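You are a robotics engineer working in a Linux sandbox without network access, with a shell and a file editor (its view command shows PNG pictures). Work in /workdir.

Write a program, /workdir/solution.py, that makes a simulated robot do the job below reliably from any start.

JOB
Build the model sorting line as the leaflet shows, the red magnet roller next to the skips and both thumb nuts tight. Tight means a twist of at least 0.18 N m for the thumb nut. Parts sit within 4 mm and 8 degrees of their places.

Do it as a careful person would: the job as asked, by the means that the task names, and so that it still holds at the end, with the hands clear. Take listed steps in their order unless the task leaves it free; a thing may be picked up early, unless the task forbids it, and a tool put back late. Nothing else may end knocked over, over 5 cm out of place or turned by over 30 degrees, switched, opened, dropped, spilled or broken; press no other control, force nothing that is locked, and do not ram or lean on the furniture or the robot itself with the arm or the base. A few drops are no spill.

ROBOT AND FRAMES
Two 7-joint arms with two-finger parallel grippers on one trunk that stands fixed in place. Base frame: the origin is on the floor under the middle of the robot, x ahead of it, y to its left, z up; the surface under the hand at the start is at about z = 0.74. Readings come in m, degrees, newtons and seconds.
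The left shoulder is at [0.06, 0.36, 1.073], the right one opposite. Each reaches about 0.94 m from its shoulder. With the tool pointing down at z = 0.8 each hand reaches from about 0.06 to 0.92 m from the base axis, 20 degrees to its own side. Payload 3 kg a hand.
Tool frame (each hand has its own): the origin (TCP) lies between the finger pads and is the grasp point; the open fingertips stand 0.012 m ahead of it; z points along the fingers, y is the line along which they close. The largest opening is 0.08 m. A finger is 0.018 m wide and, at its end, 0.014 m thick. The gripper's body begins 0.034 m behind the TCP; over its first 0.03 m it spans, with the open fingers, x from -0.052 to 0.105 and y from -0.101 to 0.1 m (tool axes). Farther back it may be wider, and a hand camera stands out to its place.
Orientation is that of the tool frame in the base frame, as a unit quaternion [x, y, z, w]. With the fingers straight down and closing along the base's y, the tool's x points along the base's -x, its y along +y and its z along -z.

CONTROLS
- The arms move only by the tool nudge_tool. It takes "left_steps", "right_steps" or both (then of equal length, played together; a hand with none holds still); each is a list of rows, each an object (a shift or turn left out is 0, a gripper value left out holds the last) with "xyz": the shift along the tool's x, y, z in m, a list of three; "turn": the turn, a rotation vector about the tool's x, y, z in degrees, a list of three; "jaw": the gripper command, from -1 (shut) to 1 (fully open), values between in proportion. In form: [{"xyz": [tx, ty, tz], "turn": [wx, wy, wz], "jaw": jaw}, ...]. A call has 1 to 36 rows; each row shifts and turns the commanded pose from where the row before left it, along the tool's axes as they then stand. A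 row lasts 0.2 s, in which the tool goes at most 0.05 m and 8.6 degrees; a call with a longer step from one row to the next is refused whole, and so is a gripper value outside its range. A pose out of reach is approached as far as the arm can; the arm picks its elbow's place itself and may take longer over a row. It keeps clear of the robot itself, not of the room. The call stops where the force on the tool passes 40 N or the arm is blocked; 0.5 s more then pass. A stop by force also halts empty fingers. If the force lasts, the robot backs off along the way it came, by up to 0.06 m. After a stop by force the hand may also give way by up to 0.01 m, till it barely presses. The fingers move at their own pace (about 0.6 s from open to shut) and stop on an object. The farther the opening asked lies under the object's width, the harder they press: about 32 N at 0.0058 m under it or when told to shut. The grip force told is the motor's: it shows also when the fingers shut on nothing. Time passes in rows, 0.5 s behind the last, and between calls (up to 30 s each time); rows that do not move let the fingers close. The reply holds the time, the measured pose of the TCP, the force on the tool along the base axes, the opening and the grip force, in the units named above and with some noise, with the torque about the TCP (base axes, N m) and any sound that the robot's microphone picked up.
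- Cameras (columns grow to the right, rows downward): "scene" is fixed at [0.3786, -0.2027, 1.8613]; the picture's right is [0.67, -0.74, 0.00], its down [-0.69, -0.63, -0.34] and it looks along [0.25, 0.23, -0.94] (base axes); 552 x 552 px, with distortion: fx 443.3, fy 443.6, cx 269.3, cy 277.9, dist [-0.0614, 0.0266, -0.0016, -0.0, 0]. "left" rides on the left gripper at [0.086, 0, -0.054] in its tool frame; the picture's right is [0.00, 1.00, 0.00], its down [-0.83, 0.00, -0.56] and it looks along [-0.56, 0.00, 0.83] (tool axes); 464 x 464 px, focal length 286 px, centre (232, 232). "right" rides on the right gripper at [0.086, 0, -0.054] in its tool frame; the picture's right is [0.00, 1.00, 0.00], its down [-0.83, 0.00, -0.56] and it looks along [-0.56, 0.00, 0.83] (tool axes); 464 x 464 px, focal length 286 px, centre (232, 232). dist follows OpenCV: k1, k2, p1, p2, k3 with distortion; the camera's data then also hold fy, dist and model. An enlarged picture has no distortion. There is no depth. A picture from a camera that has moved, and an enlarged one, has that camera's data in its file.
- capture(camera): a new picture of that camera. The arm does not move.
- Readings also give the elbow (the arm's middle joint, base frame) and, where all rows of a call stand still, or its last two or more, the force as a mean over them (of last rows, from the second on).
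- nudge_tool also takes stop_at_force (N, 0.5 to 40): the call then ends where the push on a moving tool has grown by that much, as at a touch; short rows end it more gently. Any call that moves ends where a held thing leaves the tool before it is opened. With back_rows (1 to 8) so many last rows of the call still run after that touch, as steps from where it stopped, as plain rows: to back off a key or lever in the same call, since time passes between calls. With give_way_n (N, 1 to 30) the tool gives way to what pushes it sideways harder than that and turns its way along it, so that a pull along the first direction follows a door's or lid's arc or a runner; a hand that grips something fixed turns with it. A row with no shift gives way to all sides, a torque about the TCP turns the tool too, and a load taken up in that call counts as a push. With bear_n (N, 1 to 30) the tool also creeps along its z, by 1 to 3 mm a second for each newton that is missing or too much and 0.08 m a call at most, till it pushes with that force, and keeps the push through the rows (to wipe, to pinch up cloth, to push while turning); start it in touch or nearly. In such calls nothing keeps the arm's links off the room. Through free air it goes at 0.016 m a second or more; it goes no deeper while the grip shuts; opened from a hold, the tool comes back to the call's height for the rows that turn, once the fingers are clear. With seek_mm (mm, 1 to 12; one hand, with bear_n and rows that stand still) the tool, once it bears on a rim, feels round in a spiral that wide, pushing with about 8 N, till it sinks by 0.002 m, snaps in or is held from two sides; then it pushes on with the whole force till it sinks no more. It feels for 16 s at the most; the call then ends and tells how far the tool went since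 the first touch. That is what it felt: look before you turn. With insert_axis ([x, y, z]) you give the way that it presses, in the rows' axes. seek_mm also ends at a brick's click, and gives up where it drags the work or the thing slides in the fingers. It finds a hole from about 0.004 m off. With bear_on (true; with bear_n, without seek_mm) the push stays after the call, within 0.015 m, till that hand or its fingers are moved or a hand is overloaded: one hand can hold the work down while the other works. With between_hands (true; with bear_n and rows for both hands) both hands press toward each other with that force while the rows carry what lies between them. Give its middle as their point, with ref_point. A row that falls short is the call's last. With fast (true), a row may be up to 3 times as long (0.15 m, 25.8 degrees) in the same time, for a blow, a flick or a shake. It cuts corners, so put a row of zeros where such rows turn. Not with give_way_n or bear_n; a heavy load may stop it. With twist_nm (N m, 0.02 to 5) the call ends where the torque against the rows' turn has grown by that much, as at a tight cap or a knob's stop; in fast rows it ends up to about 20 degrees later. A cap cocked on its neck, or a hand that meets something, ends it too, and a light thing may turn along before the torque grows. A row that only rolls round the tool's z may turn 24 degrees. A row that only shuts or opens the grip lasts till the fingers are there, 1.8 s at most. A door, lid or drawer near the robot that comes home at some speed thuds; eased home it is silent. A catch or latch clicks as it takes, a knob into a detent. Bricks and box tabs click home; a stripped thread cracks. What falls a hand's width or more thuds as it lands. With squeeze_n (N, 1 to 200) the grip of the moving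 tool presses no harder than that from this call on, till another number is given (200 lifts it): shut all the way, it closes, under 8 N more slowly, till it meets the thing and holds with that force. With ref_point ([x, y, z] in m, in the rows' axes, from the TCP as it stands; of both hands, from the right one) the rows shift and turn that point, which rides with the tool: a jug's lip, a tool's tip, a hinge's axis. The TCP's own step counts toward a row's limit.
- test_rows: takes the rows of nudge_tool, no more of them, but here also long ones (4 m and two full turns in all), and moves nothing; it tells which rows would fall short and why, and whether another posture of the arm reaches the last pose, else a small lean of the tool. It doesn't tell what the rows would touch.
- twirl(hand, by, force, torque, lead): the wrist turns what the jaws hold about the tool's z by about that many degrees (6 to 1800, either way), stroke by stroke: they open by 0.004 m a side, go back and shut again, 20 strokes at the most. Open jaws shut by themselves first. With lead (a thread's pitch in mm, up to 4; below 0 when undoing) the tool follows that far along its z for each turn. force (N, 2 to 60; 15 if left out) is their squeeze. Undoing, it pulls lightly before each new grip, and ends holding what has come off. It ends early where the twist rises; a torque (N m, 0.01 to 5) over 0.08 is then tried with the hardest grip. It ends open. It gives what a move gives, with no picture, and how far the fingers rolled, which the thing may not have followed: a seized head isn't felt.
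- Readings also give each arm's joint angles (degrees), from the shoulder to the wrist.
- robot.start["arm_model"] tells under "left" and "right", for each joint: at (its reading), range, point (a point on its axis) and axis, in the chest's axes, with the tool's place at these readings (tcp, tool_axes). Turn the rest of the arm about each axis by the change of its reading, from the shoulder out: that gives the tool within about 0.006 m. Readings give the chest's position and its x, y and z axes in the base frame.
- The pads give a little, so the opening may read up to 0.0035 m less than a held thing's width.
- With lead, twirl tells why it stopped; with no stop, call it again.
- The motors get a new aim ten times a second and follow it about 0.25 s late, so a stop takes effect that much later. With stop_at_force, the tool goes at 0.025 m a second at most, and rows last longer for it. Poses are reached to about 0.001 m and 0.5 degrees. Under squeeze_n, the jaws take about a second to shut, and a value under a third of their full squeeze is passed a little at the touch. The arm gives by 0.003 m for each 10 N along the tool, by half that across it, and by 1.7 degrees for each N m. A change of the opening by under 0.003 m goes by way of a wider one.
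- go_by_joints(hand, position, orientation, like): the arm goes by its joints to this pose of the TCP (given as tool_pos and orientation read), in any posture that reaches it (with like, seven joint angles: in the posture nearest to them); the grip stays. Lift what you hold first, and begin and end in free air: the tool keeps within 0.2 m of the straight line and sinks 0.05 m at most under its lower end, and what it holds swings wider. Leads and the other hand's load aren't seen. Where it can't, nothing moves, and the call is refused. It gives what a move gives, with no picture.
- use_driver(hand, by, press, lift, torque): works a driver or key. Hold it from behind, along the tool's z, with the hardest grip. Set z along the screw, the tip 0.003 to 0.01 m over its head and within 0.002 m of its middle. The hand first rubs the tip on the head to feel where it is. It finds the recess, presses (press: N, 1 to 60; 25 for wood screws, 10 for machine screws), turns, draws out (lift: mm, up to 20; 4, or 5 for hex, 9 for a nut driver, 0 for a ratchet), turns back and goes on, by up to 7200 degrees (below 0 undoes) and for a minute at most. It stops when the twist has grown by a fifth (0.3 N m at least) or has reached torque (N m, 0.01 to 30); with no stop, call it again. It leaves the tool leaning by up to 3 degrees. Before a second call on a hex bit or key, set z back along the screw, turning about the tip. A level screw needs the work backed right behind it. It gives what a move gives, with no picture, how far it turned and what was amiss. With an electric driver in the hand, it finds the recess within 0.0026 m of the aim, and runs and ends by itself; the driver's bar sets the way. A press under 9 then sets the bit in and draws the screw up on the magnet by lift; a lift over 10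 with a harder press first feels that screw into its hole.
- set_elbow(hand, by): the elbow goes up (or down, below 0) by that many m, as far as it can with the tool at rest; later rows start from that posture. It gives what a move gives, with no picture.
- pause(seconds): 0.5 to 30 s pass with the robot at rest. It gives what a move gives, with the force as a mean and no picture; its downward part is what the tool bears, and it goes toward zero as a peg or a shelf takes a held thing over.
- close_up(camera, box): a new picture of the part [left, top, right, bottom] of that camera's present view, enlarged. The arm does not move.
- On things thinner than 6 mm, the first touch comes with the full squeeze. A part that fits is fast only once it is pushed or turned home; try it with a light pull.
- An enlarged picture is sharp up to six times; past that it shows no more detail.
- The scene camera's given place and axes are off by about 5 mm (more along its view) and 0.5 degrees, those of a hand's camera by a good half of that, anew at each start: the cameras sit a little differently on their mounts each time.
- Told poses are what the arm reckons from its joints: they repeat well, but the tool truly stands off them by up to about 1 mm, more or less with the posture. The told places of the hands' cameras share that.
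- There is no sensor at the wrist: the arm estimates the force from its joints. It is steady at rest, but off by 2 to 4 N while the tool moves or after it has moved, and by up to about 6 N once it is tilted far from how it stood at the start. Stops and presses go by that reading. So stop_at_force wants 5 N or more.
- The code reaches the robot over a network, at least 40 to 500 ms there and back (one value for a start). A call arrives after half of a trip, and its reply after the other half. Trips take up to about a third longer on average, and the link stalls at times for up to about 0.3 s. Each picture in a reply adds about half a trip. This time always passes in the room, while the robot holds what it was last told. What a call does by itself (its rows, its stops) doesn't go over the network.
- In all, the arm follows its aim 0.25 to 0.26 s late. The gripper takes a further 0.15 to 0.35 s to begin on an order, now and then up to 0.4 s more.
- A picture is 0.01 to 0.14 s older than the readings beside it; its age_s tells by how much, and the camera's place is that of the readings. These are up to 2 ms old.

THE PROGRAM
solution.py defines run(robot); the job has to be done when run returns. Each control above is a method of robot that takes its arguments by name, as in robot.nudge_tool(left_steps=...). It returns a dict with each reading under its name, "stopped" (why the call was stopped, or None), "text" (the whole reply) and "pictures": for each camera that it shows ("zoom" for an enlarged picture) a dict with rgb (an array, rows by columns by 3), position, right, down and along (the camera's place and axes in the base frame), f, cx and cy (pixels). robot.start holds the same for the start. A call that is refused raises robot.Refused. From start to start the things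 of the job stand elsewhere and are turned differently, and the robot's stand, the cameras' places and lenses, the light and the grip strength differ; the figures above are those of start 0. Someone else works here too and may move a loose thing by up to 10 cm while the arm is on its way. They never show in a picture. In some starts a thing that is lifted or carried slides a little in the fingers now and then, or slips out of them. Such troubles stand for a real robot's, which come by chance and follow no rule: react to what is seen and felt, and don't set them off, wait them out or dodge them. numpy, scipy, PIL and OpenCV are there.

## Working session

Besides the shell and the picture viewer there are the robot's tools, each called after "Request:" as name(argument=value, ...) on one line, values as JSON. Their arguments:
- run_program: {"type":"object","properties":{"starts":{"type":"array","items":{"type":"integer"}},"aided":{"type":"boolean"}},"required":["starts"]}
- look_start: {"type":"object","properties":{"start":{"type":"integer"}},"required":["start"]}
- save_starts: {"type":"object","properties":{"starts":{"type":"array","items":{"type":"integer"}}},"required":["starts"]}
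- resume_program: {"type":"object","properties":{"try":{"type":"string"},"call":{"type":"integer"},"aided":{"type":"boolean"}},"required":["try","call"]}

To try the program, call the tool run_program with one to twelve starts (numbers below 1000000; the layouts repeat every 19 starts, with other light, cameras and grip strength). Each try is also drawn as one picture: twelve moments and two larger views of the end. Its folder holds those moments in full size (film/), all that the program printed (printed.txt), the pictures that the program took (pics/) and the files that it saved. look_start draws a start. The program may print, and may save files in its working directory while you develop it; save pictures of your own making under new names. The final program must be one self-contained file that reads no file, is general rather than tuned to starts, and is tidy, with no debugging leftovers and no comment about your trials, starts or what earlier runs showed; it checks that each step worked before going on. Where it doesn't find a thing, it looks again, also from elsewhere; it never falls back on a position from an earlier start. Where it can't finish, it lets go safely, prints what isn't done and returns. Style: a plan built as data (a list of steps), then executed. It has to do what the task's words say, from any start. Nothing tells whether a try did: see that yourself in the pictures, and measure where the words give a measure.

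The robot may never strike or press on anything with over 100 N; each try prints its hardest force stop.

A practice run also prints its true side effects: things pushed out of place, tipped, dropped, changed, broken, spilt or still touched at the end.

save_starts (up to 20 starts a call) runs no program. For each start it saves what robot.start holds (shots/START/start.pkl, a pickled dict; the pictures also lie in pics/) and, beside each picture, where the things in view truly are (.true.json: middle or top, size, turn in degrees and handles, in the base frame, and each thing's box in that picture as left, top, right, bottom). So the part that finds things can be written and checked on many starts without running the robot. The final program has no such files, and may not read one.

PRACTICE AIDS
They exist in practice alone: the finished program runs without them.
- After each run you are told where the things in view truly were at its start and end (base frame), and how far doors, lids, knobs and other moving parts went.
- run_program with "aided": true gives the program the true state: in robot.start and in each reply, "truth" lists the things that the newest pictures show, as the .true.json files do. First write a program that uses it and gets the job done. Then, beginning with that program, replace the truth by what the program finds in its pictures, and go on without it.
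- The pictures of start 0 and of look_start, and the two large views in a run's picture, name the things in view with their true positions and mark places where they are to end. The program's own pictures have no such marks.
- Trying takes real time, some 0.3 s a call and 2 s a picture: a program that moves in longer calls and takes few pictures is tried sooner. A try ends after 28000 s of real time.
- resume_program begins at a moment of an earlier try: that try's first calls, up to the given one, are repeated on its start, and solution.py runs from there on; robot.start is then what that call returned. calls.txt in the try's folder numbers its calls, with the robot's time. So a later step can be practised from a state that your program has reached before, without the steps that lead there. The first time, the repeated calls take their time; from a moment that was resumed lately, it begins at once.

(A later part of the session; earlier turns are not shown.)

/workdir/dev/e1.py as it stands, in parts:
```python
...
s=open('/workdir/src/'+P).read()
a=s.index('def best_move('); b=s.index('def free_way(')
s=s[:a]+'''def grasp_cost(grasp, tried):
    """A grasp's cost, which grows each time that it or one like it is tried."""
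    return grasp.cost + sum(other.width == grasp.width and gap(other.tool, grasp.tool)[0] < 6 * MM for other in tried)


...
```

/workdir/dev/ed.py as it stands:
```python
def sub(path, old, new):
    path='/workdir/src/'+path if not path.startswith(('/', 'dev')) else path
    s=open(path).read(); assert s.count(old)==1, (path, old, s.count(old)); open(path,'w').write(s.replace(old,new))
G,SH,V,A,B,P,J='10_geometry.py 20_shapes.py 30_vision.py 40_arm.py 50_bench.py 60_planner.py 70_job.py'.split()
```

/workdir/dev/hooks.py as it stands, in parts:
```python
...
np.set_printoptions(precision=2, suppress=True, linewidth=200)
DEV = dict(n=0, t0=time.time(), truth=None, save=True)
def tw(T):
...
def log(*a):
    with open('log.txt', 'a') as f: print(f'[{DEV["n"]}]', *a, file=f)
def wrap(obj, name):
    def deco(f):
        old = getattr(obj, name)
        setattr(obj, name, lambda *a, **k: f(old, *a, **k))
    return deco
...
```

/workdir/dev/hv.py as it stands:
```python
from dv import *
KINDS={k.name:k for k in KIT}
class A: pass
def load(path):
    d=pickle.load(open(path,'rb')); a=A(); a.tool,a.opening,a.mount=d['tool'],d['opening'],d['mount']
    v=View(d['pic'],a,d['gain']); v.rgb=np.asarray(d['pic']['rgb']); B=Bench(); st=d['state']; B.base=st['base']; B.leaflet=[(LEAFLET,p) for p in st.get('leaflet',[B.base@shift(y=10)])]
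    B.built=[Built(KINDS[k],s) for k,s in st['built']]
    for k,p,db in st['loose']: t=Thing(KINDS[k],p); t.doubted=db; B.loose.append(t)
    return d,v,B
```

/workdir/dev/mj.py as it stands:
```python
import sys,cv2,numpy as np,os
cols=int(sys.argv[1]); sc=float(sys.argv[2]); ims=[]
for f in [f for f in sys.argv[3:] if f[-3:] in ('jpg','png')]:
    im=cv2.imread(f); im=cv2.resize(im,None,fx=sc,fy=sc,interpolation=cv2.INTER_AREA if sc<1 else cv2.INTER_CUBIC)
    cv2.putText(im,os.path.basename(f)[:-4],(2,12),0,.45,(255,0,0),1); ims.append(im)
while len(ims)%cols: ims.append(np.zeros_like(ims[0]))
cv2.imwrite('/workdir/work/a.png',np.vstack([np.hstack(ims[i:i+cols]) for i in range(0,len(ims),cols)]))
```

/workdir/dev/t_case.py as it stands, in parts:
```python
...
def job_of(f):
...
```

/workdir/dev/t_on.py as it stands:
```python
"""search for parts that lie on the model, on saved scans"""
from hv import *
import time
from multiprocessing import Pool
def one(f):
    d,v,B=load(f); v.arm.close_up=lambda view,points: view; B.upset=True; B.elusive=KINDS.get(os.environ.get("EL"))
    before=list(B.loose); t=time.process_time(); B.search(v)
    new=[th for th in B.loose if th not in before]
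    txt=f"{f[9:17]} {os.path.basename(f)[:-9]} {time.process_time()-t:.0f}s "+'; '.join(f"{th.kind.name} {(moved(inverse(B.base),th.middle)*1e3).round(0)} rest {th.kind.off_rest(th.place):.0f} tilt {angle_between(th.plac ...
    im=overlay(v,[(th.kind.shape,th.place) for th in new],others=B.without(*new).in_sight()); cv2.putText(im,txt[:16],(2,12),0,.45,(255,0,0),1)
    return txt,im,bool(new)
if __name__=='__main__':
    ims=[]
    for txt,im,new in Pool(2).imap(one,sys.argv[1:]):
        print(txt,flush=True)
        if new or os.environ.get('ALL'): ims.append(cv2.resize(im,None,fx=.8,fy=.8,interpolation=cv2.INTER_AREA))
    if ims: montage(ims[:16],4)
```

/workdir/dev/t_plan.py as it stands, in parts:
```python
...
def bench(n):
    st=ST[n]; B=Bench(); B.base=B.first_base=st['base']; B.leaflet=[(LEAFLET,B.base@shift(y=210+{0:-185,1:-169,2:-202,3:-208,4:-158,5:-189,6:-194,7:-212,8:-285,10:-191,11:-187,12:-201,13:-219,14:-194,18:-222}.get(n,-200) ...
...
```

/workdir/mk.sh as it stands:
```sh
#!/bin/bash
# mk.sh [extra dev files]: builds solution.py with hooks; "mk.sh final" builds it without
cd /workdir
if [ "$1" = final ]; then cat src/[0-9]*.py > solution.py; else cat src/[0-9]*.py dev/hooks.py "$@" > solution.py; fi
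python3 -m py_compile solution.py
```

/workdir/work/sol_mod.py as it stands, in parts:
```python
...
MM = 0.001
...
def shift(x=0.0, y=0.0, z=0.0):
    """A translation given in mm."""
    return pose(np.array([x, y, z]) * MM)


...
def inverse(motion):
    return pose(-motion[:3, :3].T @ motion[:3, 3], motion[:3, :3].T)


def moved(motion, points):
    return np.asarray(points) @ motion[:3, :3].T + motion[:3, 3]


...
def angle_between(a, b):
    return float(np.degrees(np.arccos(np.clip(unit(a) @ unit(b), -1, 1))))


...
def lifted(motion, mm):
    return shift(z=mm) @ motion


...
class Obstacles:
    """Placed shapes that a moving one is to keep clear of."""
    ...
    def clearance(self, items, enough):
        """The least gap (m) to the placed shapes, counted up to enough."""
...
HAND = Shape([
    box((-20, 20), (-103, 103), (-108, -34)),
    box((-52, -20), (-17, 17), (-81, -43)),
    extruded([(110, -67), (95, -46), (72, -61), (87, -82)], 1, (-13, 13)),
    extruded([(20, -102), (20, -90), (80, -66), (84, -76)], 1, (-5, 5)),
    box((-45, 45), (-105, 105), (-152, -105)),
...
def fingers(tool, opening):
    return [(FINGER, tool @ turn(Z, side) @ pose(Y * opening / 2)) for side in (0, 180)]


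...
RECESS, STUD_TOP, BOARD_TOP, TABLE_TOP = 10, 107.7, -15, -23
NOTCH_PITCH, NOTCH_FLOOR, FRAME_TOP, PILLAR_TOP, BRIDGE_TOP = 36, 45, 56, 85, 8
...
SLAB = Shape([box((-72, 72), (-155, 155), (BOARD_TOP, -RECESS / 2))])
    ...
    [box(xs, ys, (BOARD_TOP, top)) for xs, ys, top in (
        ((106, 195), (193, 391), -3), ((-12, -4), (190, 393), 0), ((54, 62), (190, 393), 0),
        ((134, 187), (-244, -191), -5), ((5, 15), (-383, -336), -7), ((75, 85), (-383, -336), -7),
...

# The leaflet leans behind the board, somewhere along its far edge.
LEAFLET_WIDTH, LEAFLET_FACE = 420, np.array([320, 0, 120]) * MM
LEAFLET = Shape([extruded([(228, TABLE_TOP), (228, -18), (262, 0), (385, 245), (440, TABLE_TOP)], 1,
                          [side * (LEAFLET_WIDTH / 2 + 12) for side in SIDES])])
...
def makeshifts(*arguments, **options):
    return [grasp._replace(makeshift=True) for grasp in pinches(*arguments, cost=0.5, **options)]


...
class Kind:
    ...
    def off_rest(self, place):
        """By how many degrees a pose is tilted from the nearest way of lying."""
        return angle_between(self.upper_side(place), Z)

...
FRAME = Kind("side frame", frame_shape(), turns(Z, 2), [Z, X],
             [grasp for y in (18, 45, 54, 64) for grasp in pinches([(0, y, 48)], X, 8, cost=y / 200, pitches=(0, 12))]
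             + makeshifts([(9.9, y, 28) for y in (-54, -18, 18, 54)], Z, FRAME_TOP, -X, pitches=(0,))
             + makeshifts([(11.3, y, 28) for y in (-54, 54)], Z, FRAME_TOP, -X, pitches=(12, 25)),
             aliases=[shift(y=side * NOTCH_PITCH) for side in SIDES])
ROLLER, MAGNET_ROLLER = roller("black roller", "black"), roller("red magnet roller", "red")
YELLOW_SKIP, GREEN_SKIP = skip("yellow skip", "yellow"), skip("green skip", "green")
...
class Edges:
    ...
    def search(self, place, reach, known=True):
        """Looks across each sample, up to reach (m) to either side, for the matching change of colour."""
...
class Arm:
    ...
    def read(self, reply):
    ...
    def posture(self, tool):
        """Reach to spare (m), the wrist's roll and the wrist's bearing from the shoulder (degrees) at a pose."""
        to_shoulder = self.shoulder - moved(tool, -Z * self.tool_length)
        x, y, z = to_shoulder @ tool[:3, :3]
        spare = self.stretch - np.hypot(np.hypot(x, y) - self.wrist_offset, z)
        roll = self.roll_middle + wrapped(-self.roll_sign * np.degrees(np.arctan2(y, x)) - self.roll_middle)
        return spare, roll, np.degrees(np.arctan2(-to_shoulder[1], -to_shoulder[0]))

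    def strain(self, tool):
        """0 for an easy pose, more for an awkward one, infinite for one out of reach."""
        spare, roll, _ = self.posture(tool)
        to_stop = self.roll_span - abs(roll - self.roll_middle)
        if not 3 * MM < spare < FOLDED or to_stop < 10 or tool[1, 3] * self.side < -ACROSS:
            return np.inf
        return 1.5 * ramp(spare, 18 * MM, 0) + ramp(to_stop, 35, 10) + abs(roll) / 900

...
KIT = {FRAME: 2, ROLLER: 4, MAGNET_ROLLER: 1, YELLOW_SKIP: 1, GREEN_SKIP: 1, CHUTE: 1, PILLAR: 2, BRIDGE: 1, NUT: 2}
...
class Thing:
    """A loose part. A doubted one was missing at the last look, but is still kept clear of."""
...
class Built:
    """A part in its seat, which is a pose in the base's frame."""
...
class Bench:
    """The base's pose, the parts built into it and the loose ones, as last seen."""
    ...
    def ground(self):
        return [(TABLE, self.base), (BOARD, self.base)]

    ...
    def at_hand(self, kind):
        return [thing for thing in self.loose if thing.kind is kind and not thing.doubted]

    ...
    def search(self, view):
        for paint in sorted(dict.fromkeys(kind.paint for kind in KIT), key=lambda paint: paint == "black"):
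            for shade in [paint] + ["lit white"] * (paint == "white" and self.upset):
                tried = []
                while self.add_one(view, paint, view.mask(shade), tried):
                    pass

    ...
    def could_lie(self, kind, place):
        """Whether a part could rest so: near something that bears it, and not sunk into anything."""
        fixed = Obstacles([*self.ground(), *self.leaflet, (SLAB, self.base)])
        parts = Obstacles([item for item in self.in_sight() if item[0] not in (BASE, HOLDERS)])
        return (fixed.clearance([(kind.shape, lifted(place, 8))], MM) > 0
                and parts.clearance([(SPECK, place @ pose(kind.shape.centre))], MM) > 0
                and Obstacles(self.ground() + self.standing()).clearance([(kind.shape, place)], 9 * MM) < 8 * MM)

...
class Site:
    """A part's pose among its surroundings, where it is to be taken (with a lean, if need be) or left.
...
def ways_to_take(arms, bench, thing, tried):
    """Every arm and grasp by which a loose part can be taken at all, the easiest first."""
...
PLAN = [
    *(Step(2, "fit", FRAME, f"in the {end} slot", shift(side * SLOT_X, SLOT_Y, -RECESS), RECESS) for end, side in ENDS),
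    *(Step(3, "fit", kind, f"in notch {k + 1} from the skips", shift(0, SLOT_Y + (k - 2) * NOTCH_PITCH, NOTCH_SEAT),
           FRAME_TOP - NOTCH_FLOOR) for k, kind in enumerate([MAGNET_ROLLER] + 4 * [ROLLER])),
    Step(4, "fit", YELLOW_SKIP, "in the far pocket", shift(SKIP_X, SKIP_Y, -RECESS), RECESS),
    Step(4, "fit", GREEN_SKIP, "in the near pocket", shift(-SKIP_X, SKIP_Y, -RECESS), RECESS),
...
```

View /workdir/work/a.png

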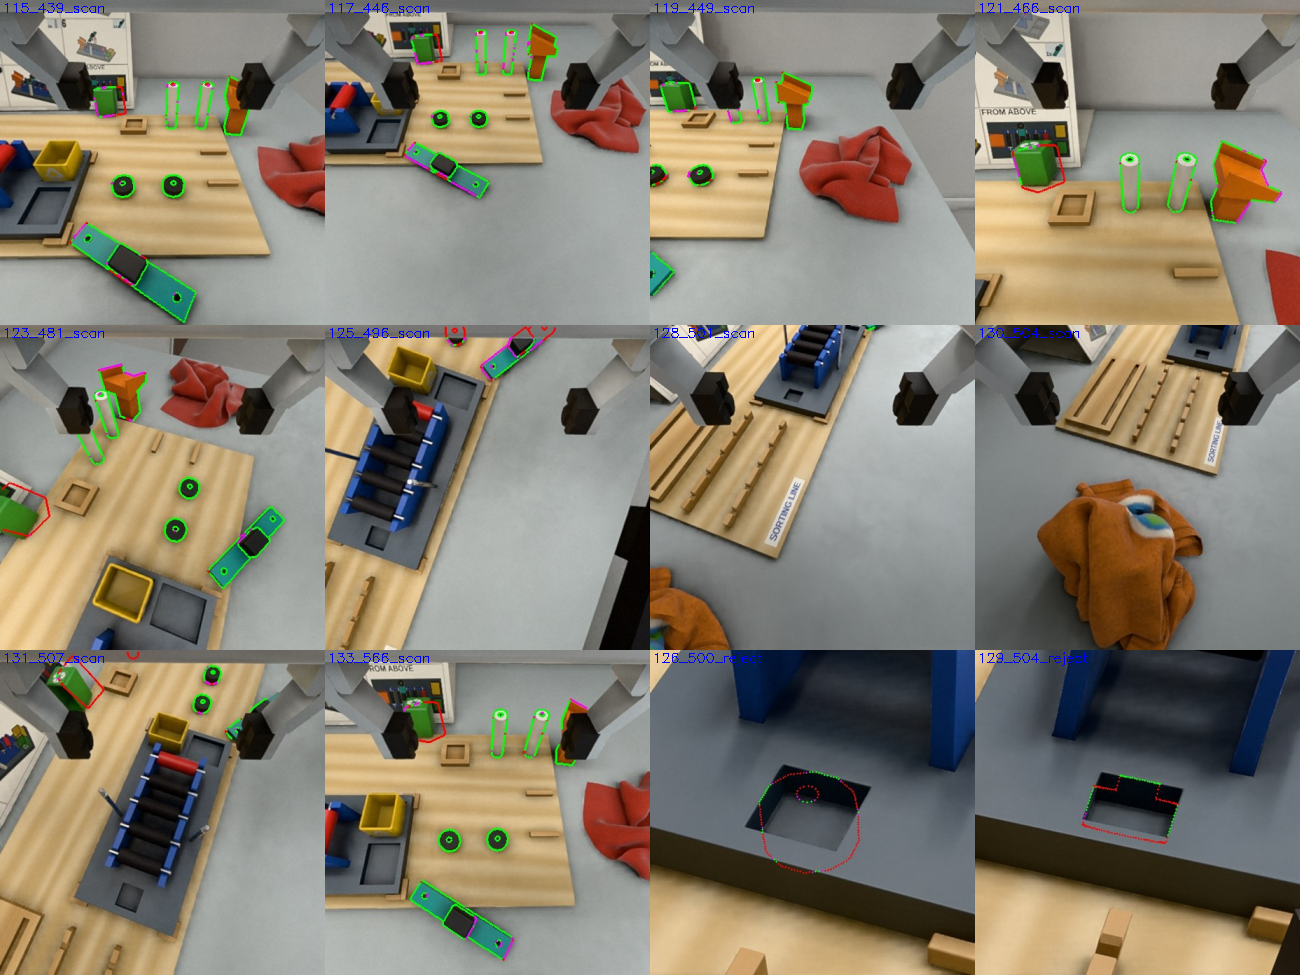

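```bash
cd /workdir/dev; export OMP_NUM_THREADS=1 OPENBLAS_NUM_THREADS=1; cat > t_why.py <<'E'
from hv import *
for f in sys.argv[1:]:
    d,v,B=load(f); v.arm.close_up=lambda view,points: view; B.upset=True
    old=B.could_lie
    def cl(kind,place,B=B):
        r=Bench.could_lie(B,kind,place)
        if kind is GREEN_SKIP:
            c=moved(inverse(B.base)@place,kind.shape.corners)*1e3
            print('  ',(moved(inverse(B.base),moved(place,kind.shape.centre))*1e3).round(0),'lean',round(kind.off_rest(place)),'xmax',c[:,0].max().round(),'zmin',c[:,2].min().round(),r,
              [bool(Obstacles([i]).clearance([(kind.shape,lifted(place,8))],MM)>0) for i in (*B.ground(),*B.leaflet)])
        return r
    B.could_lie=cl; print(f[-20:]); B.search(v)
E
python3 t_why.py ../runs/038_start174/dbg/{111_388,115_439,121_466,133_566}_scan.pkl; cd ..; python3 - <<'E'
import pickle,cv2,numpy as np,glob
ims=[]
for f in [glob.glob('runs/038_start174/dbg/*_leaflet.pkl')[0],'runs/038_start174/dbg/121_466_scan.pkl','runs/038_start174/dbg/130_504_scan.pkl']:
    d=pickle.load(open(f,'rb')); im=np.asarray(d['pic']['rgb'])[::-1,::-1,::-1]; ims.append(im)
cv2.imwrite('work/a.png',np.hstack(ims))
E
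```

```text
dbg/111_388_scan.pkl
dbg/115_439_scan.pkl
   [ 246. -147.  -10.] lean 3 xmax 276.0 zmin -31.0 False [False, True, False]
   [ 237. -148.   -2.] lean 4 xmax 268.0 zmin -26.0 False [True, False, False]
   [ 237. -148.   -2.] lean 4 xmax 268.0 zmin -26.0 False [True, False, False]
   [ 244. -146.   -5.] lean 9 xmax 276.0 zmin -30.0 False [True, True, False]
   [ 229. -152.    5.] lean 3 xmax 253.0 zmin -23.0 False [True, True, False]
   [ 230. -151.    4.] lean 3 xmax 254.0 zmin -24.0 False [True, True, False]
   [ 230. -145.   -1.] lean 4 xmax 254.0 zmin -23.0 False [True, False, False]
   [ 244. -148.   -9.] lean 4 xmax 274.0 zmin -31.0 False [True, True, False]
   [ 231. -150.    3.] lean 2 xmax 256.0 zmin -25.0 False [True, True, False]
   [ 230. -151.    4.] lean 3 xmax 255.0 zmin -24.0 False [True, True, False]
   [ 237. -149.   -2.] lean 4 xmax 267.0 zmin -26.0 False [True, False, False]
   [ 237. -149.   -2.] lean 4 xmax 268.0 zmin -26.0 False [True, True, False]
   [ 242. -149.   -4.] lean 8 xmax 273.0 zmin -29.0 False [True, True, False]
dbg/121_466_scan.pkl
   [ 221. -156.   11.] lean 12 xmax 249.0 zmin -20.0 False [True, True, False]
   [ 229. -150.    6.] lean 16 xmax 257.0 zmin -25.0 False [True, True, False]
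   [ 220. -147.    5.] lean 11 xmax 244.0 zmin -21.0 False [True, True, False]
   [ 232. -148.   -4.] lean 8 xmax 263.0 zmin -27.0 False [True, False, False]
   [ 234. -147.   -9.] lean 15 xmax 266.0 zmin -36.0 False [False, False, False]
   [ 234. -147.   -7.] lean 10 xmax 266.0 zmin -33.0 False [False, False, False]
dbg/133_566_scan.pkl
   [ 228. -148.    2.] lean 5 xmax 252.0 zmin -27.0 False [True, False, False]
   [ 227. -149.    1.] lean 6 xmax 251.0 zmin -28.0 False [True, False, False]
   [ 230. -145.   -4.] lean 24 xmax 266.0 zmin -35.0 False [False, False, False]
   [ 228. -142.   -5.] lean 5 xmax 251.0 zmin -27.0 False [True, False, False]
   [ 227. -149.    1.] lean 6 xmax 251.0 zmin -28.0 False [True, False, False]
   [ 228. -142.   -5.] lean 5 xmax 251.0 zmin -27.0 False [True, False, False]
   [ 227. -147.    0.] lean 13 xmax 259.0 zmin -27.0 False [True, True, False]
```

View /workdir/work/a.png

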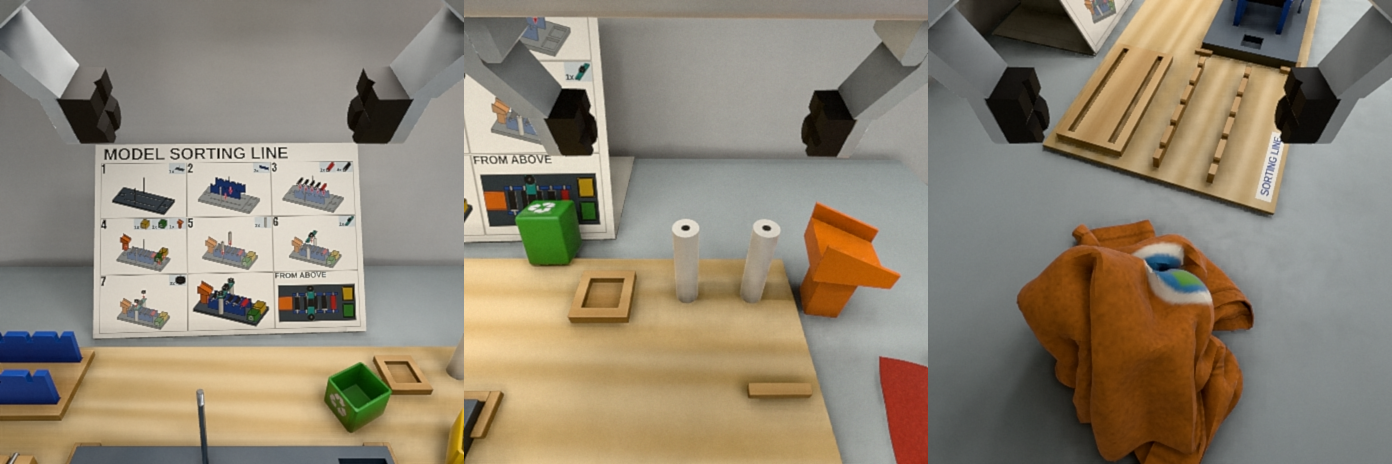

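```bash
cd /workdir; python3 - <<'E'
import sys; sys.path.insert(0,'dev')
from ed import *
sub(B, '''        fixed = Obstacles([*self.ground(), *self.leaflet, (SLAB, self.base)])
''', '''        leaflet = [(shape, shift(LEAFLET_MARGIN * self.upset) @ at) for shape, at in self.leaflet]
        fixed = Obstacles([*self.ground(), *leaflet, (SLAB, self.base)])
''')
sub(SH, '''# The leaflet leans behind the board, somewhere along its far edge.
LEAFLET_WIDTH, LEAFLET_FACE = 420, np.array([320, 0, 120]) * MM
''', '''# The leaflet leans behind the board, somewhere along its far edge. Its shape takes in a margin before its foot.
LEAFLET_WIDTH, LEAFLET_MARGIN, LEAFLET_FACE = 420, 22, np.array([320, 0, 120]) * MM
''')
E
cat > dev/fr.py <<'E'

DEV['cap'] = 130
for _n in ('put_down', 'hand_over', 'make_room', 'drag'):
    @wrap(Job, _n)
    def _(old, s, *a, _n=_n, **k):
        log('>>', _n, k); r = old(s, *a, **k); log('<<', _n, bool(r)); return r
@wrap(Job, 'work')
def _(old, s):
    s.bench.upset = True
    s.bench.built.append(Built(FRAME, PLAN[0].seat)); s.todo = s.todo[1:2]
    s.not_found = 99
    old(s)
E
./mk.sh dev/fr.py; cd dev; export OMP_NUM_THREADS=1 OPENBLAS_NUM_THREADS=1; python3 t_on.py ../runs/038_start174/dbg/{110_386,111_388,115_439,117_446,119_449,121_466,123_481,133_566,135_573}_scan.pkl; python3 t_case.py ../runs/038_start174/dbg/{115_439,121_466}_scan.pkl; sed -n '107,112p' ../runs/038_start176/calls.txt; sed -n '91,95p' ../runs/038_start188/calls.txt
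```

```text
38_start 110_386 2s green skip [ 219. -159.   10.] rest 13 tilt 88
38_start 111_388 1s 
38_start 115_439 2s green skip [ 229. -152.    5.] rest 4 tilt 88
38_start 117_446 1s green skip [ 226. -150.    9.] rest 16 tilt 106
38_start 119_449 1s green skip [ 216. -159.   11.] rest 18 tilt 104
38_start 121_466 1s green skip [ 226. -153.    8.] rest 16 tilt 89
38_start 123_481 2s green skip [ 221. -152.    9.] rest 18 tilt 90
38_start 133_566 2s 
38_start 135_573 1s 
../runs/038_start174/dbg/115_439_scan.pkl green skip | drag None | take thumb nut | drag None | take camera bridge | drag None | take camera bridge | drag None | take camera bridge | drag None | take camera bridge | drag None | take camera bridge | drag None | take camera bridge => NONE 26s
../runs/038_start174/dbg/121_466_scan.pkl green skip | drag [-39.  22.   0.] | drag [-22.  12.   0.] | drag [ 0. 12.  0.] | drag [ 0. 12.  0.] | drag [ 0. 12.  0.] | drag [-6. 10.  0.] | drag [-6. 10.  0.] => NONE 20s
107 217.3 s nudge_tool
108 217.5 s capture
109 218.7 s close_up
110 223.9 s nudge_tool
111 225.5 s nudge_tool
112 231.1 s go_by_joints
91 197.5 s close_up
92 202.1 s nudge_tool
93 202.7 s capture
94 208.9 s nudge_tool
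95 211.2 s nudge_tool
```

```bash
cd /workdir/dev; export OMP_NUM_THREADS=1 OPENBLAS_NUM_THREADS=1; cat > t_sk.py <<'E'
from t_case import *
for f in sys.argv[1:]:
    job,B=job_of(f); th=B.at_hand(GREEN_SKIP)[0]; print((inverse(B.base)@th.place).round(2), [ (a.name,a.shoulder) for a in job.arms], B.base[:3,3])
    s=Site(B,th.kind,th.place,th)
    for g in GREEN_SKIP.grasps:
        for tw_ in GREEN_SKIP.twins:
            tool=th.place@tw_@g.tool; tilt=angle_between(tool[:3,2],-Z)
            if tilt<40:
                a=job.arms[0]; hands=[(HAND,tool)]
                print(g.tool[:3,3].round(3)*1e3,g.width,'tilt',round(tilt),'z',tool[:3,2].round(1),'x',tool[:3,0].round(1),'strain',round(a.strain(tool),1),np.round(a.posture(tool),2),'hand',[round(o.clearance(hands,.02)*1e3) for o in (s.ground,s.part,s.others)],'fing',round(s.others.clearance(fingers(tool,g.width+.004),.02)*1e3))
    print(len(ways_to_take(job.arms,B,th,[])))
E
python3 t_sk.py ../runs/038_start174/dbg/121_466_scan.pkl | cut -c1-200
```

```text
[[ 0.27  0.96 -0.06  0.23]
 [ 0.01  0.06  1.   -0.17]
 [ 0.96 -0.27  0.01  0.01]
 [ 0.    0.    0.    1.  ]] [('right', array([ 0.06 , -0.36 ,  1.073])), ('left', array([0.06 , 0.36 , 1.073]))] [0.599 0.032 0.763]
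[22.  0. 14.] 0.044 tilt 29 z [-0.2 -0.4 -0.9] x [-0.2  0.9 -0.4] strain inf [ -0.08 103.25  21.5 ] hand [20, 17, 0] fing 0
[22.  0. 13.] 0.044 tilt 19 z [-0.3 -0.2 -0.9] x [-0.1  1.  -0.2] strain inf [ -0.07 103.22  18.57] hand [20, 20, 0] fing 0
[22.  0. 12.] 0.044 tilt 16 z [-0.3 -0.  -1. ] x [-0.1  1.   0. ] strain inf [ -0.06 102.6   15.73] hand [20, 20, 0] fing 0
[22.  0. 11.] 0.044 tilt 20 z [-0.3  0.2 -0.9] x [0.  1.  0.2] strain inf [ -0.05 101.45  12.86] hand [20, 20, 0] fing 0
[22.  0. 10.] 0.044 tilt 30 z [-0.3  0.4 -0.9] x [0.1 0.9 0.4] strain inf [-0.04 99.64  9.87] hand [20, 19, 0] fing 0
[22.  0. 10.] 0.044 tilt 30 z [-0.3  0.4 -0.9] x [-0.1 -0.9 -0.4] strain inf [ -0.04 -80.36   9.87] hand [20, 19, 0] fing 0
[22.  0. 11.] 0.044 tilt 20 z [-0.3  0.2 -0.9] x [-0.  -1.  -0.2] strain inf [ -0.05 -78.55  12.86] hand [20, 20, 0] fing 0
[22.  0. 12.] 0.044 tilt 16 z [-0.3 -0.  -1. ] x [ 0.1 -1.  -0. ] strain inf [ -0.06 -77.4   15.73] hand [20, 20, 0] fing 0
[22. -0. 13.] 0.044 tilt 19 z [-0.3 -0.2 -0.9] x [ 0.1 -1.   0.2] strain inf [ -0.07 -76.78  18.57] hand [20, 20, 0] fing 0
[22. -0. 14.] 0.044 tilt 29 z [-0.2 -0.4 -0.9] x [ 0.2 -0.9  0.4] strain inf [ -0.08 -76.75  21.5 ] hand [20, 17, 0] fing 0
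0
```

Request:
resume_program(try="038_start176", call=109)

```text
start 176: the program ran to its end; ended at 287 s after 22 calls; force stops 0; side effects: none; picture: runs/039_start176/film.png
truly, at the start (base frame, m): side frame middle [0.722, 0.275, 0.779], turned -90.0 degrees; pillar middle [0.765, -0.31, 0.79], turned -90.0 degrees; green skip middle [0.68, -0.235, 0.768], turned -90.0 degrees; side frame middle [0.778, 0.275, 0.779], turned -90.0 degrees; pillar middle [0.765, -0.37, 0.79], turned -90.0 degrees; yellow skip middle [0.68, -0.31, 0.768], turned -90.0 degrees; roller middle [0.625, 0.355, 0.762], turned -90.0 degrees; roller middle [0.625, 0.275, 0.762], turned -90.0 degrees; roller middle [0.625, 0.235, 0.762], turned -90.0 degrees; roller middle [0.625, 0.195, 0.762], turned -90.0 degrees; magnet roller middle [0.625, 0.315, 0.762], turned -90.0 degrees; feed chute middle [0.842, -0.31, 0.79], turned -171.0 degrees; camera bridge middle [0.645, -0.377, 0.767], turned -90.0 degrees; thumb nut middle [0.543, -0.225, 0.756], turned -151.0 degrees; thumb nut middle [0.541, -0.288, 0.756], turned -35.0 degrees; sorting line base middle [0.6, -0.017, 0.809], turned -90.0 degrees
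truly, at the end (base frame, m): side frame middle [0.635, -0.01, 0.782], turned 90.0 degrees; pillar middle [0.765, -0.31, 0.79], turned -90.0 degrees; green skip middle [0.68, -0.235, 0.768], turned -90.0 degrees; side frame middle [0.806, 0.283, 0.757], turned -91.0 degrees; pillar middle [0.765, -0.37, 0.79], turned -90.0 degrees; yellow skip middle [0.68, -0.31, 0.768], turned -90.0 degrees; roller middle [0.625, 0.355, 0.762], turned -90.0 degrees; roller middle [0.625, 0.275, 0.762], turned -90.0 degrees; roller middle [0.625, 0.235, 0.762], turned -90.0 degrees; roller middle [0.625, 0.195, 0.762], turned -90.0 degrees; magnet roller middle [0.625, 0.315, 0.762], turned -90.0 degrees; feed chute middle [0.842, -0.31, 0.79], turned -171.0 degrees; camera bridge middle [0.645, -0.377, 0.767], turned -90.0 degrees; thumb nut middle [0.543, -0.225, 0.756], turned -151.0 degrees; thumb nut middle [0.541, -0.288, 0.756], turned -35.0 degrees; orange t-shirt middle [0.604, 0.557, 0.77], its own corners (two of the hem, then the upper outer ends) [[0.636, 0.568, 0.748], [0.61, 0.575, 0.741], [0.546, 0.643, 0.741], [0.631, 0.457, 0.742]], the middle of its top edge [0.56, 0.54, 0.742], 22% lying open
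Stopped: the base was not found
Not done: fit the side frame in the far slot
Not done: fit the side frame in the near slot
Not done: fit the red magnet roller in notch 1 from the skips
Not done: fit the black roller in notch 2 from the skips
Not done: fit the black roller in notch 3 from the skips
Not done: fit the black roller in notch 4 from the skips
Not done: fit the black roller in notch 5 from the skips
Not done: fit the yellow skip in the far pocket
Not done: fit the green skip in the near pocket
Not done: fit the feed chute in the square pocket
Not done: fit the pillar over the far stud
Not done: fit the pillar over the near stud
Not done: fit the camera bridge on the pillars
Not done: fit the thumb nut on the far stud
Not done: fit the thumb nut on the near stud
Not done: tighten the thumb nut on the far stud
Not done: tighten the thumb nut on the near stud
```

```bash
cd /workdir; cat > dev/mkfr.py <<'E'
import sys,pickle,glob,numpy as np
run=sys.argv[1]; fs=sorted(glob.glob(f'runs/{run}/dbg/*_scan.pkl')); upto=int(sys.argv[2])
fs=[f for f in fs if int(f.split('/')[-1].split('_')[1])<=upto]
log=open(f'runs/{run}/log.txt').read()
ds={}
for f in fs:
    n=int(f.split('/')[-1].split('_')[1]); d=pickle.load(open(f,'rb'))
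    for name in ('left','right'):
        if f'[{n}] scan {name}' in log: ds[name]=d
st=pickle.load(open(sorted(glob.glob(f'runs/{run}/dbg/*_{upto}_*.pkl'))[-1],'rb'))['state']
L=lambda a: f'np.array({np.asarray(a).tolist()})'
print(f'''
DEV['cap'] = 130
for _n in ('put_down', 'hand_over', 'make_room', 'drag'):
    @wrap(Job, _n)
    def _(old, s, *a, _n=_n, **k):
        log('>>', _n, k); r = old(s, *a, **k); log('<<', _n, bool(r)); return r
@wrap(Job, 'get_bearings')
def _(old, s):
    b = s.bench; b.base = b.first_base = {L(st['base'])}; b.leaflet = [(LEAFLET, {L(st['leaflet'][0])})]; b.upset = True
    K = {{k.name: k for k in KIT}}
    b.built = [Built(K[k], p) for k, p in [{', '.join(f'({k!r}, {L(p)})' for k,p in st['built'])}]]
    b.loose = [Thing(K[k], p) for k, p in [{', '.join(f'({k!r}, {L(p)})' for k,p,db in st['loose'])}]]
    s.arms[0].mount, s.arms[0].gain = {L(ds['right']['mount'])}, {L(ds['right']['gain'])}
    s.arms[1].mount, s.arms[1].gain = {L(ds['left']['mount'])}, {L(ds['left']['gain'])}
    s.arms[0].easy_joints = [-6.5, -27.3, -17.5, 145.3, -9.1, 61.3, -72.8]; s.arms[1].easy_joints = [6.5, -27.3, 17.5, 145.3, 9.1, 61.3, 72.8]
    s.level = moved(b.base, Z * BOARD_TOP * MM)[2]; s.todo = s.todo[len(b.built):len(b.built) + 1]; s.not_found = 99
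    s.setbacks = ['slip']
''')
E
python3 dev/mkfr.py 038_start176 109 > dev/fr.py; ./mk.sh dev/fr.py; grep -h "unwound" runs/038_*/log.txt | cut -c1-70 | sort | uniq | head -5
```

```text
[112]   unwound [-6.6, -27.2, -17.3, 145.4, -9.1, 61.1, -72.6] [ 0.  0
[293]   unwound [-6.5, -27.3, -17.5, 145.3, -9.1, 61.3, -72.8] [-0. -0
[341]   unwound [-7.1, -27.3, -17.1, 145.4, -8.6, 61.3, -73.3] [-0.  0
[389]   unwound [-23.4, -26.0, -1.7, 145.8, -0.6, 60.0, -79.6] [ 0.  0
[402]   unwound [-6.2, -27.4, -17.7, 145.4, -9.3, 61.2, -72.8] [-0.  0
```

Request:
resume_program(try="038_start176", call=109)

```text
start 176: the program ran to its end; ended at 377 s after 74 calls; force stops 0; side effects: none; picture: runs/040_start176/film.png
truly, at the start (base frame, m): side frame middle [0.722, 0.275, 0.779], turned -90.0 degrees; pillar middle [0.765, -0.31, 0.79], turned -90.0 degrees; green skip middle [0.68, -0.235, 0.768], turned -90.0 degrees; side frame middle [0.778, 0.275, 0.779], turned -90.0 degrees; pillar middle [0.765, -0.37, 0.79], turned -90.0 degrees; yellow skip middle [0.68, -0.31, 0.768], turned -90.0 degrees; roller middle [0.625, 0.355, 0.762], turned -90.0 degrees; roller middle [0.625, 0.275, 0.762], turned -90.0 degrees; roller middle [0.625, 0.235, 0.762], turned -90.0 degrees; roller middle [0.625, 0.195, 0.762], turned -90.0 degrees; magnet roller middle [0.625, 0.315, 0.762], turned -90.0 degrees; feed chute middle [0.842, -0.31, 0.79], turned -171.0 degrees; camera bridge middle [0.645, -0.377, 0.767], turned -90.0 degrees; thumb nut middle [0.543, -0.225, 0.756], turned -151.0 degrees; thumb nut middle [0.541, -0.288, 0.756], turned -35.0 degrees; sorting line base middle [0.6, -0.017, 0.809], turned -90.0 degrees
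truly, at the end (base frame, m): side frame middle [0.635, -0.01, 0.782], turned 90.0 degrees; pillar middle [0.765, -0.31, 0.79], turned -90.0 degrees; green skip middle [0.68, -0.235, 0.768], turned -90.0 degrees; side frame middle [0.772, 0.283, 0.763], turned -90.0 degrees; pillar middle [0.765, -0.37, 0.79], turned -90.0 degrees; yellow skip middle [0.68, -0.31, 0.768], turned -90.0 degrees; roller middle [0.625, 0.355, 0.762], turned -90.0 degrees; roller middle [0.45, 0.104, 0.75], turned -90.0 degrees; roller middle [0.44, 0.264, 0.75], turned -90.0 degrees; roller middle [0.625, 0.195, 0.762], turned -90.0 degrees; magnet roller middle [0.745, 0.054, 0.758], turned -90.0 degrees; feed chute middle [0.842, -0.31, 0.79], turned -171.0 degrees; camera bridge middle [0.645, -0.377, 0.767], turned -90.0 degrees; thumb nut middle [0.543, -0.225, 0.756], turned -151.0 degrees; thumb nut middle [0.541, -0.288, 0.756], turned -35.0 degrees; orange t-shirt middle [0.604, 0.557, 0.77], its own corners (two of the hem, then the upper outer ends) [[0.636, 0.568, 0.748], [0.61, 0.575, 0.741], [0.546, 0.643, 0.741], [0.631, 0.457, 0.742]], the middle of its top edge [0.56, 0.54, 0.742], 22% lying open
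Setback: no side frame can be taken as it was seen to lie
Setback: no side frame can be taken as it was seen to lie
Setback: no side frame can be taken as it was seen to lie
Setback: no side frame can be taken as it was seen to lie
Setback: no side frame can be taken as it was seen to lie
Setback: there is no room to take the side frame
Stopped: no side frame can be taken as it was seen to lie
Not done: fit the side frame in the near slot
```

```bash
cd /workdir; grep -v "held\|shut moved" runs/040_start176/log.txt | cut -c1-190 | head -50; python3 dev/mj.py 4 0.8 $(ls runs/040_start176/dbg/*.jpg | grep "scan\|examine" | (head -4; tail -4))
```

```text
[0]   cramped right [-147.3, 38.1, 123.5, 148.9, -36.5, 60.0, -52.1] [ 0.42 -0.53  1.01] [ 0. -0. -1.]
[3] examine side frame off [-0.04 -0.74 -1.52] 0.1 support 0.98
[3] SETBACK no side frame can be taken as it was seen to lie
[3] >> drag {}
[5]   glide off [ 0.18 -0.04  1.32] [-0.11 -0.46  0.11] dF [2.1 0.6 1.9] 
[6]   press {} [ 0.9 -0.5 -2.4] [-1.1  0.6  8.5] 
[7]   glide off [ 1.   0.2 -0.4] [ 0.   -0.34  0.  ] dF [ 4.   0.7 -2.2] 
[8] << drag True
[8] SETBACK no side frame can be taken as it was seen to lie
[11] scan left 4.2s 2 pics +side frame [172.2  299.62  -1.11] tilt 90
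[11] >> drag {}
[11] << drag False
[11] >> make_room {}
[11] TAKE left black roller [ 25.15 291.36  -1.88] grasp [6.  0.  3.5] x [-1.  0.  0.] z [ 0.  0. -1.] cost 0.6 cpu 13 real 46 sim 236.1
[14] examine black roller off [ 0.11 -0.43  0.16] 0.2 support 0.98
[16]   glide off [-0.18 -0.88  0.45] [-0.23  0.1  -0.1 ] dF [ 0.5  0.  -0.8] 
[18]   glide off [-0.49  0.02 -0.45] [ 0.23 -0.35 -0.1 ] dF [-0.9  0.9  1.8] 
[22] >> put_down {}
[24]   glide off [ 0.47 -0.3   7.26] [-0.09 -0.15  0.19] dF [-0.9 -1.1  0. ] stopped in row 9 
[27] << put_down True
[27] << make_room True
[27] SETBACK no side frame can be taken as it was seen to lie
[29] scan left 1.7s 1 pics ?black roller [-149.8   120.57  -12.71] tilt 1
[30] examine black roller off [ 0.18 -0.06 -1.  ] 0.1 support 0.99
[30] >> drag {}
[30] << drag False
[30] >> make_room {}
[30] TAKE left red magnet roller [ 25.4  331.66  -2.61] grasp [-6.   0.   3.5] x [1. 0. 0.] z [ 0.  0. -1.] cost 0.6 cpu 24 real 96 sim 277.0
[33] examine red magnet roller off [-0.17 -0.6   0.8 ] 0.7 support 0.99
[35]   glide off [ 0.29 -0.    0.25] [-0.23  0.16  0.34] dF [-2.1  0.3  2.7] 
[37]   glide off [-0.49  0.1   0.05] [-0.23  0.16  0.34] dF [ 0.3  0.  -1.9] 
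[41] >> put_down {}
[43]   glide off [-0.34 -0.18  7.34] [-0.24  0.05  0.19] dF [ 0.2 -1.2 -0.8] stopped in row 9 
[46] << put_down True
[46] << make_room True
[46] SETBACK no side frame can be taken as it was seen to lie
[48] scan left 1.6s 1 pics ?red magnet roller [144.63  70.69  -4.8 ] tilt 0
[49] examine red magnet roller off [ 0.59 -0.13 -1.34] 0.3 support 1.0
[49] >> drag {}
[49] << drag False
[49] >> make_room {}
[49] TAKE left black roller [ 25.14 251.29  -2.19] grasp [0.  0.  3.5] x [-1.  0.  0.] z [ 0.  0. -1.] cost 0.6 cpu 34 real 150 sim 316.6
[52] examine black roller off [ 0.11 -0.48  0.63] 0.2 support 0.97
[54]   glide off [-0.29  0.55  0.25] [-0.34 -0.07 -0.15] dF [ 0.3 -1.2  1.3] 
[56]   glide off [-0.03 -0.35 -0.45] [0.   0.39 0.31] dF [ 0.6  3.3 -1.3] 
[60] >> put_down {}
[62]   glide off [ 0.66 -0.35  7.33] [ 0.06 -0.17 -0.03] dF [ 0.6 -1.   1.8] stopped in row 9 
[65] << put_down True
[65] << make_room True
[65] SETBACK no side frame can be taken as it was seen to lie
```

View /workdir/work/a.png

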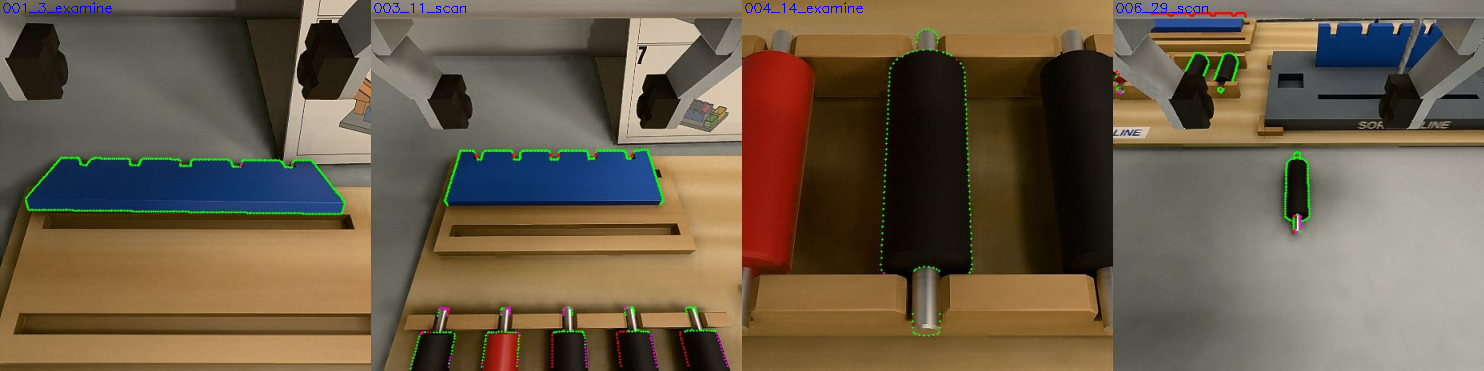

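```bash
cd /workdir; python3 - <<'E'
import sys; sys.path.insert(0,'dev')
from ed import *
sub(SH, '((106, 195), (193, 391), -3)', '((106, 195), (193, 391), -4)')
sub(SH, '''             + makeshifts([(11.3, y, 28) for y in (-54, 54)], Z, FRAME_TOP, -X, pitches=(12, 25)),
''', '''             + makeshifts([(11.3, y, 28) for y in (-54, 54)], Z, FRAME_TOP, -X, pitches=(0, 12, 25)),
''')
E
./mk.sh dev/fr.py; cd dev; export OMP_NUM_THREADS=1 OPENBLAS_NUM_THREADS=1; python3 t_case.py ../runs/040_start176/dbg/003_11_scan.pkl; tail -12 ../runs/040_start176/log.txt | cut -c1-200
```

```text
../runs/040_start176/dbg/003_11_scan.pkl side frame => left g[ 11.3 -54.   28. ] z[-1.  0.  0.] w56 cost 1.4 1s
[65] << make_room True
[65] SETBACK no side frame can be taken as it was seen to lie
[67] scan left 1.9s 1 pics ?side frame [172.2  299.62  -1.11] tilt 90; ?black roller [-160.13  280.26  -12.62] tilt 1
[68] examine black roller off [ 0.17 -0.06 -1.26] 0.2 support 1.0
[70] scan left 1.7s 1 pics ?side frame [171.67 299.18  -0.65] tilt 90
[70] TAKE left side frame [171.67 299.18  -0.65] grasp [ 11.21 -53.17  28.  ] x [ 0.21 -0.98  0.  ] z [-0.98 -0.21  0.  ] cost 2.5 cpu 41 real 201 sim 361.0
[73] examine side frame off [ 0.39  0.24 -0.77] 0.3 support 0.93
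[73] SETBACK there is no room to take the side frame
[73] >> drag {}
[73] << drag False
[74] END todo 1 sim 376.6 cpu 44 real 215
[74] JMAX {'right': array([147.3,  38.1, 123.5, 148.9,  36.5,  60. ,  52.1]), 'left': array([ 37. ,  62.4,  11.1, 162. ,  17.2,  76.1,  75.8])}
```

Request:
resume_program(try="038_start176", call=109)

```text
start 176: the program ran to its end; ended at 326 s after 51 calls; force stops 0; side effects: none; picture: runs/041_start176/film.png
truly, at the start (base frame, m): side frame middle [0.722, 0.275, 0.779], turned -90.0 degrees; pillar middle [0.765, -0.31, 0.79], turned -90.0 degrees; green skip middle [0.68, -0.235, 0.768], turned -90.0 degrees; side frame middle [0.778, 0.275, 0.779], turned -90.0 degrees; pillar middle [0.765, -0.37, 0.79], turned -90.0 degrees; yellow skip middle [0.68, -0.31, 0.768], turned -90.0 degrees; roller middle [0.625, 0.355, 0.762], turned -90.0 degrees; roller middle [0.625, 0.275, 0.762], turned -90.0 degrees; roller middle [0.625, 0.235, 0.762], turned -90.0 degrees; roller middle [0.625, 0.195, 0.762], turned -90.0 degrees; magnet roller middle [0.625, 0.315, 0.762], turned -90.0 degrees; feed chute middle [0.842, -0.31, 0.79], turned -171.0 degrees; camera bridge middle [0.645, -0.377, 0.767], turned -90.0 degrees; thumb nut middle [0.543, -0.225, 0.756], turned -151.0 degrees; thumb nut middle [0.541, -0.288, 0.756], turned -35.0 degrees; sorting line base middle [0.6, -0.017, 0.809], turned -90.0 degrees
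truly, at the end (base frame, m): side frame middle [0.635, -0.01, 0.782], turned 90.0 degrees; pillar middle [0.765, -0.31, 0.79], turned -90.0 degrees; green skip middle [0.68, -0.235, 0.768], turned -90.0 degrees; side frame middle [0.566, -0.009, 0.782], turned -90.0 degrees; pillar middle [0.765, -0.37, 0.79], turned -90.0 degrees; yellow skip middle [0.68, -0.31, 0.768], turned -90.0 degrees; roller middle [0.625, 0.355, 0.762], turned -90.0 degrees; roller middle [0.625, 0.275, 0.762], turned -90.0 degrees; roller middle [0.625, 0.235, 0.762], turned -90.0 degrees; roller middle [0.625, 0.195, 0.762], turned -90.0 degrees; magnet roller middle [0.625, 0.315, 0.762], turned -90.0 degrees; feed chute middle [0.842, -0.31, 0.79], turned -171.0 degrees; camera bridge middle [0.645, -0.377, 0.767], turned -90.0 degrees; thumb nut middle [0.543, -0.225, 0.756], turned -151.0 degrees; thumb nut middle [0.541, -0.288, 0.756], turned -35.0 degrees; orange t-shirt middle [0.604, 0.557, 0.77], its own corners (two of the hem, then the upper outer ends) [[0.636, 0.568, 0.748], [0.61, 0.575, 0.741], [0.546, 0.643, 0.741], [0.631, 0.457, 0.742]], the middle of its top edge [0.56, 0.54, 0.742], 22% lying open
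Setback: no side frame can be taken as it was seen to lie
Setback: no side frame can be taken as it was seen to lie
Setback: the side frame could not go in as it was held
```

```bash
cd /workdir; python3 dev/mkfr.py 038_start188 93 > dev/fr.py; ./mk.sh dev/fr.py; grep -n "b.built" dev/fr.py | cut -c1-260
```

```text
11:    b.built = [Built(K[k], p) for k, p in [('side frame', np.array([[1.0, 0.0, 0.0, 0.034], [0.0, 1.0, 0.0, 0.007], [0.0, 0.0, 1.0, -0.01], [0.0, 0.0, 0.0, 1.0]]))]]
16:    s.level = moved(b.base, Z * BOARD_TOP * MM)[2]; s.todo = s.todo[len(b.built):len(b.built) + 1]; s.not_found = 99
```

Request:
resume_program(try="038_start188", call=93)

```text
start 188: the program ran to its end; ended at 210 s after 1 calls; force stops 0; side effects: none; picture: runs/042_start188/film.png
truly, at the start (base frame, m): side frame middle [0.772, 0.225, 0.779], turned -90.0 degrees; pillar middle [0.815, -0.36, 0.79], turned -90.0 degrees; green skip middle [0.714, -0.291, 0.768], turned -135.0 degrees; side frame middle [0.828, 0.225, 0.779], turned -90.0 degrees; pillar middle [0.815, -0.42, 0.79], turned -90.0 degrees; yellow skip middle [0.73, -0.36, 0.768], turned -90.0 degrees; roller middle [0.675, 0.305, 0.762], turned -90.0 degrees; roller middle [0.675, 0.225, 0.762], turned -90.0 degrees; roller middle [0.675, 0.185, 0.762], turned -90.0 degrees; roller middle [0.675, 0.145, 0.762], turned -90.0 degrees; magnet roller middle [0.675, 0.265, 0.762], turned -90.0 degrees; feed chute middle [0.775, -0.089, 0.798], turned -98.0 degrees; camera bridge middle [0.899, -0.456, 0.755], turned -44.0 degrees; thumb nut middle [0.567, -0.26, 0.756], turned 35.0 degrees; thumb nut middle [0.601, -0.344, 0.756], turned -23.0 degrees; sorting line base middle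 [0.65, -0.067, 0.809], turned -90.0 degrees
truly, at the end (base frame, m): side frame middle [0.728, 0.17, 0.764], turned -89.0 degrees; pillar middle [0.815, -0.36, 0.79], turned -90.0 degrees; green skip middle [0.714, -0.291, 0.768], turned -135.0 degrees; side frame middle [0.684, -0.06, 0.782], turned 90.0 degrees; pillar middle [0.815, -0.42, 0.79], turned -90.0 degrees; yellow skip middle [0.73, -0.36, 0.768], turned -90.0 degrees; roller middle [0.675, 0.305, 0.762], turned -90.0 degrees; roller middle [0.675, 0.225, 0.762], turned -90.0 degrees; roller middle [0.675, 0.185, 0.762], turned -90.0 degrees; roller middle [0.675, 0.145, 0.762], turned -90.0 degrees; magnet roller middle [0.675, 0.265, 0.762], turned -90.0 degrees; feed chute middle [0.775, -0.089, 0.798], turned -98.0 degrees; camera bridge middle [0.899, -0.456, 0.755], turned -44.0 degrees; thumb nut middle [0.567, -0.26, 0.756], turned 35.0 degrees; thumb nut middle [0.601, -0.344, 0.756], turned -23.0 degrees; orange t-shirt middle [0.654, 0.507, 0.77], its own corners (two of the hem, then the upper outer ends) [[0.686, 0.518, 0.748], [0.66, 0.525, 0.741], [0.596, 0.593, 0.741], [0.681, 0.407, 0.742]], the middle of its top edge [0.61, 0.49, 0.742], 22% lying open
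```

```bash
cd /workdir; cat runs/042_start188/log.txt | cut -c1-220; cat runs/042_start188/printed.txt
```

```text
[1] ~~~~~~~~~~~~~~~~~~~~~~~^^^^^^
  File "solution.py", line 1959, in fit
    self.take(self.choose(step))
    ~~~~~~~~~^^^^^^^^^^^^^^^^^^^
  File "solution.py", line 2061, in <lambda>
    setattr(obj, name, lambda *a, **k: f(old, *a, **k))
                                       ~^^^^^^^^^^^^^^
  File "solution.py", line 2171, in _
    log('TAKE', arm.name, thing.kind.name, moved(inverse(s.bench.base), thing.middle) * 1e3, 'grasp', grasp.tool[:3, 3] * 1e3, 'x', grasp.tool[:3, 0], 'z', grasp.tool[:3, 2], f'cost {cost:.1f} cpu {time.process_time():.0
                                                                                                                                                                                                                            
KeyError: 'time'

[1] END todo 1 sim 209.6 cpu 3 real 245
[1] JMAX {'right': array([  7.6,  22.4,  17.6, 150.5,   8.8,  51.4,  73.3]), 'left': array([ 23.2,  34.4,  26.6, 150.9,  13.6,  51.4,  69.6])}
```

```bash
cd /workdir; sed -i "s/DEV = dict(n=0, t0=time.time(), truth=None, save=True)/DEV = dict(n=0, t0=time.time(), truth=None, save=True, time=0)/" dev/hooks.py; ./mk.sh dev/fr.py; grep -c "time=0" solution.py
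```

```text
1
```

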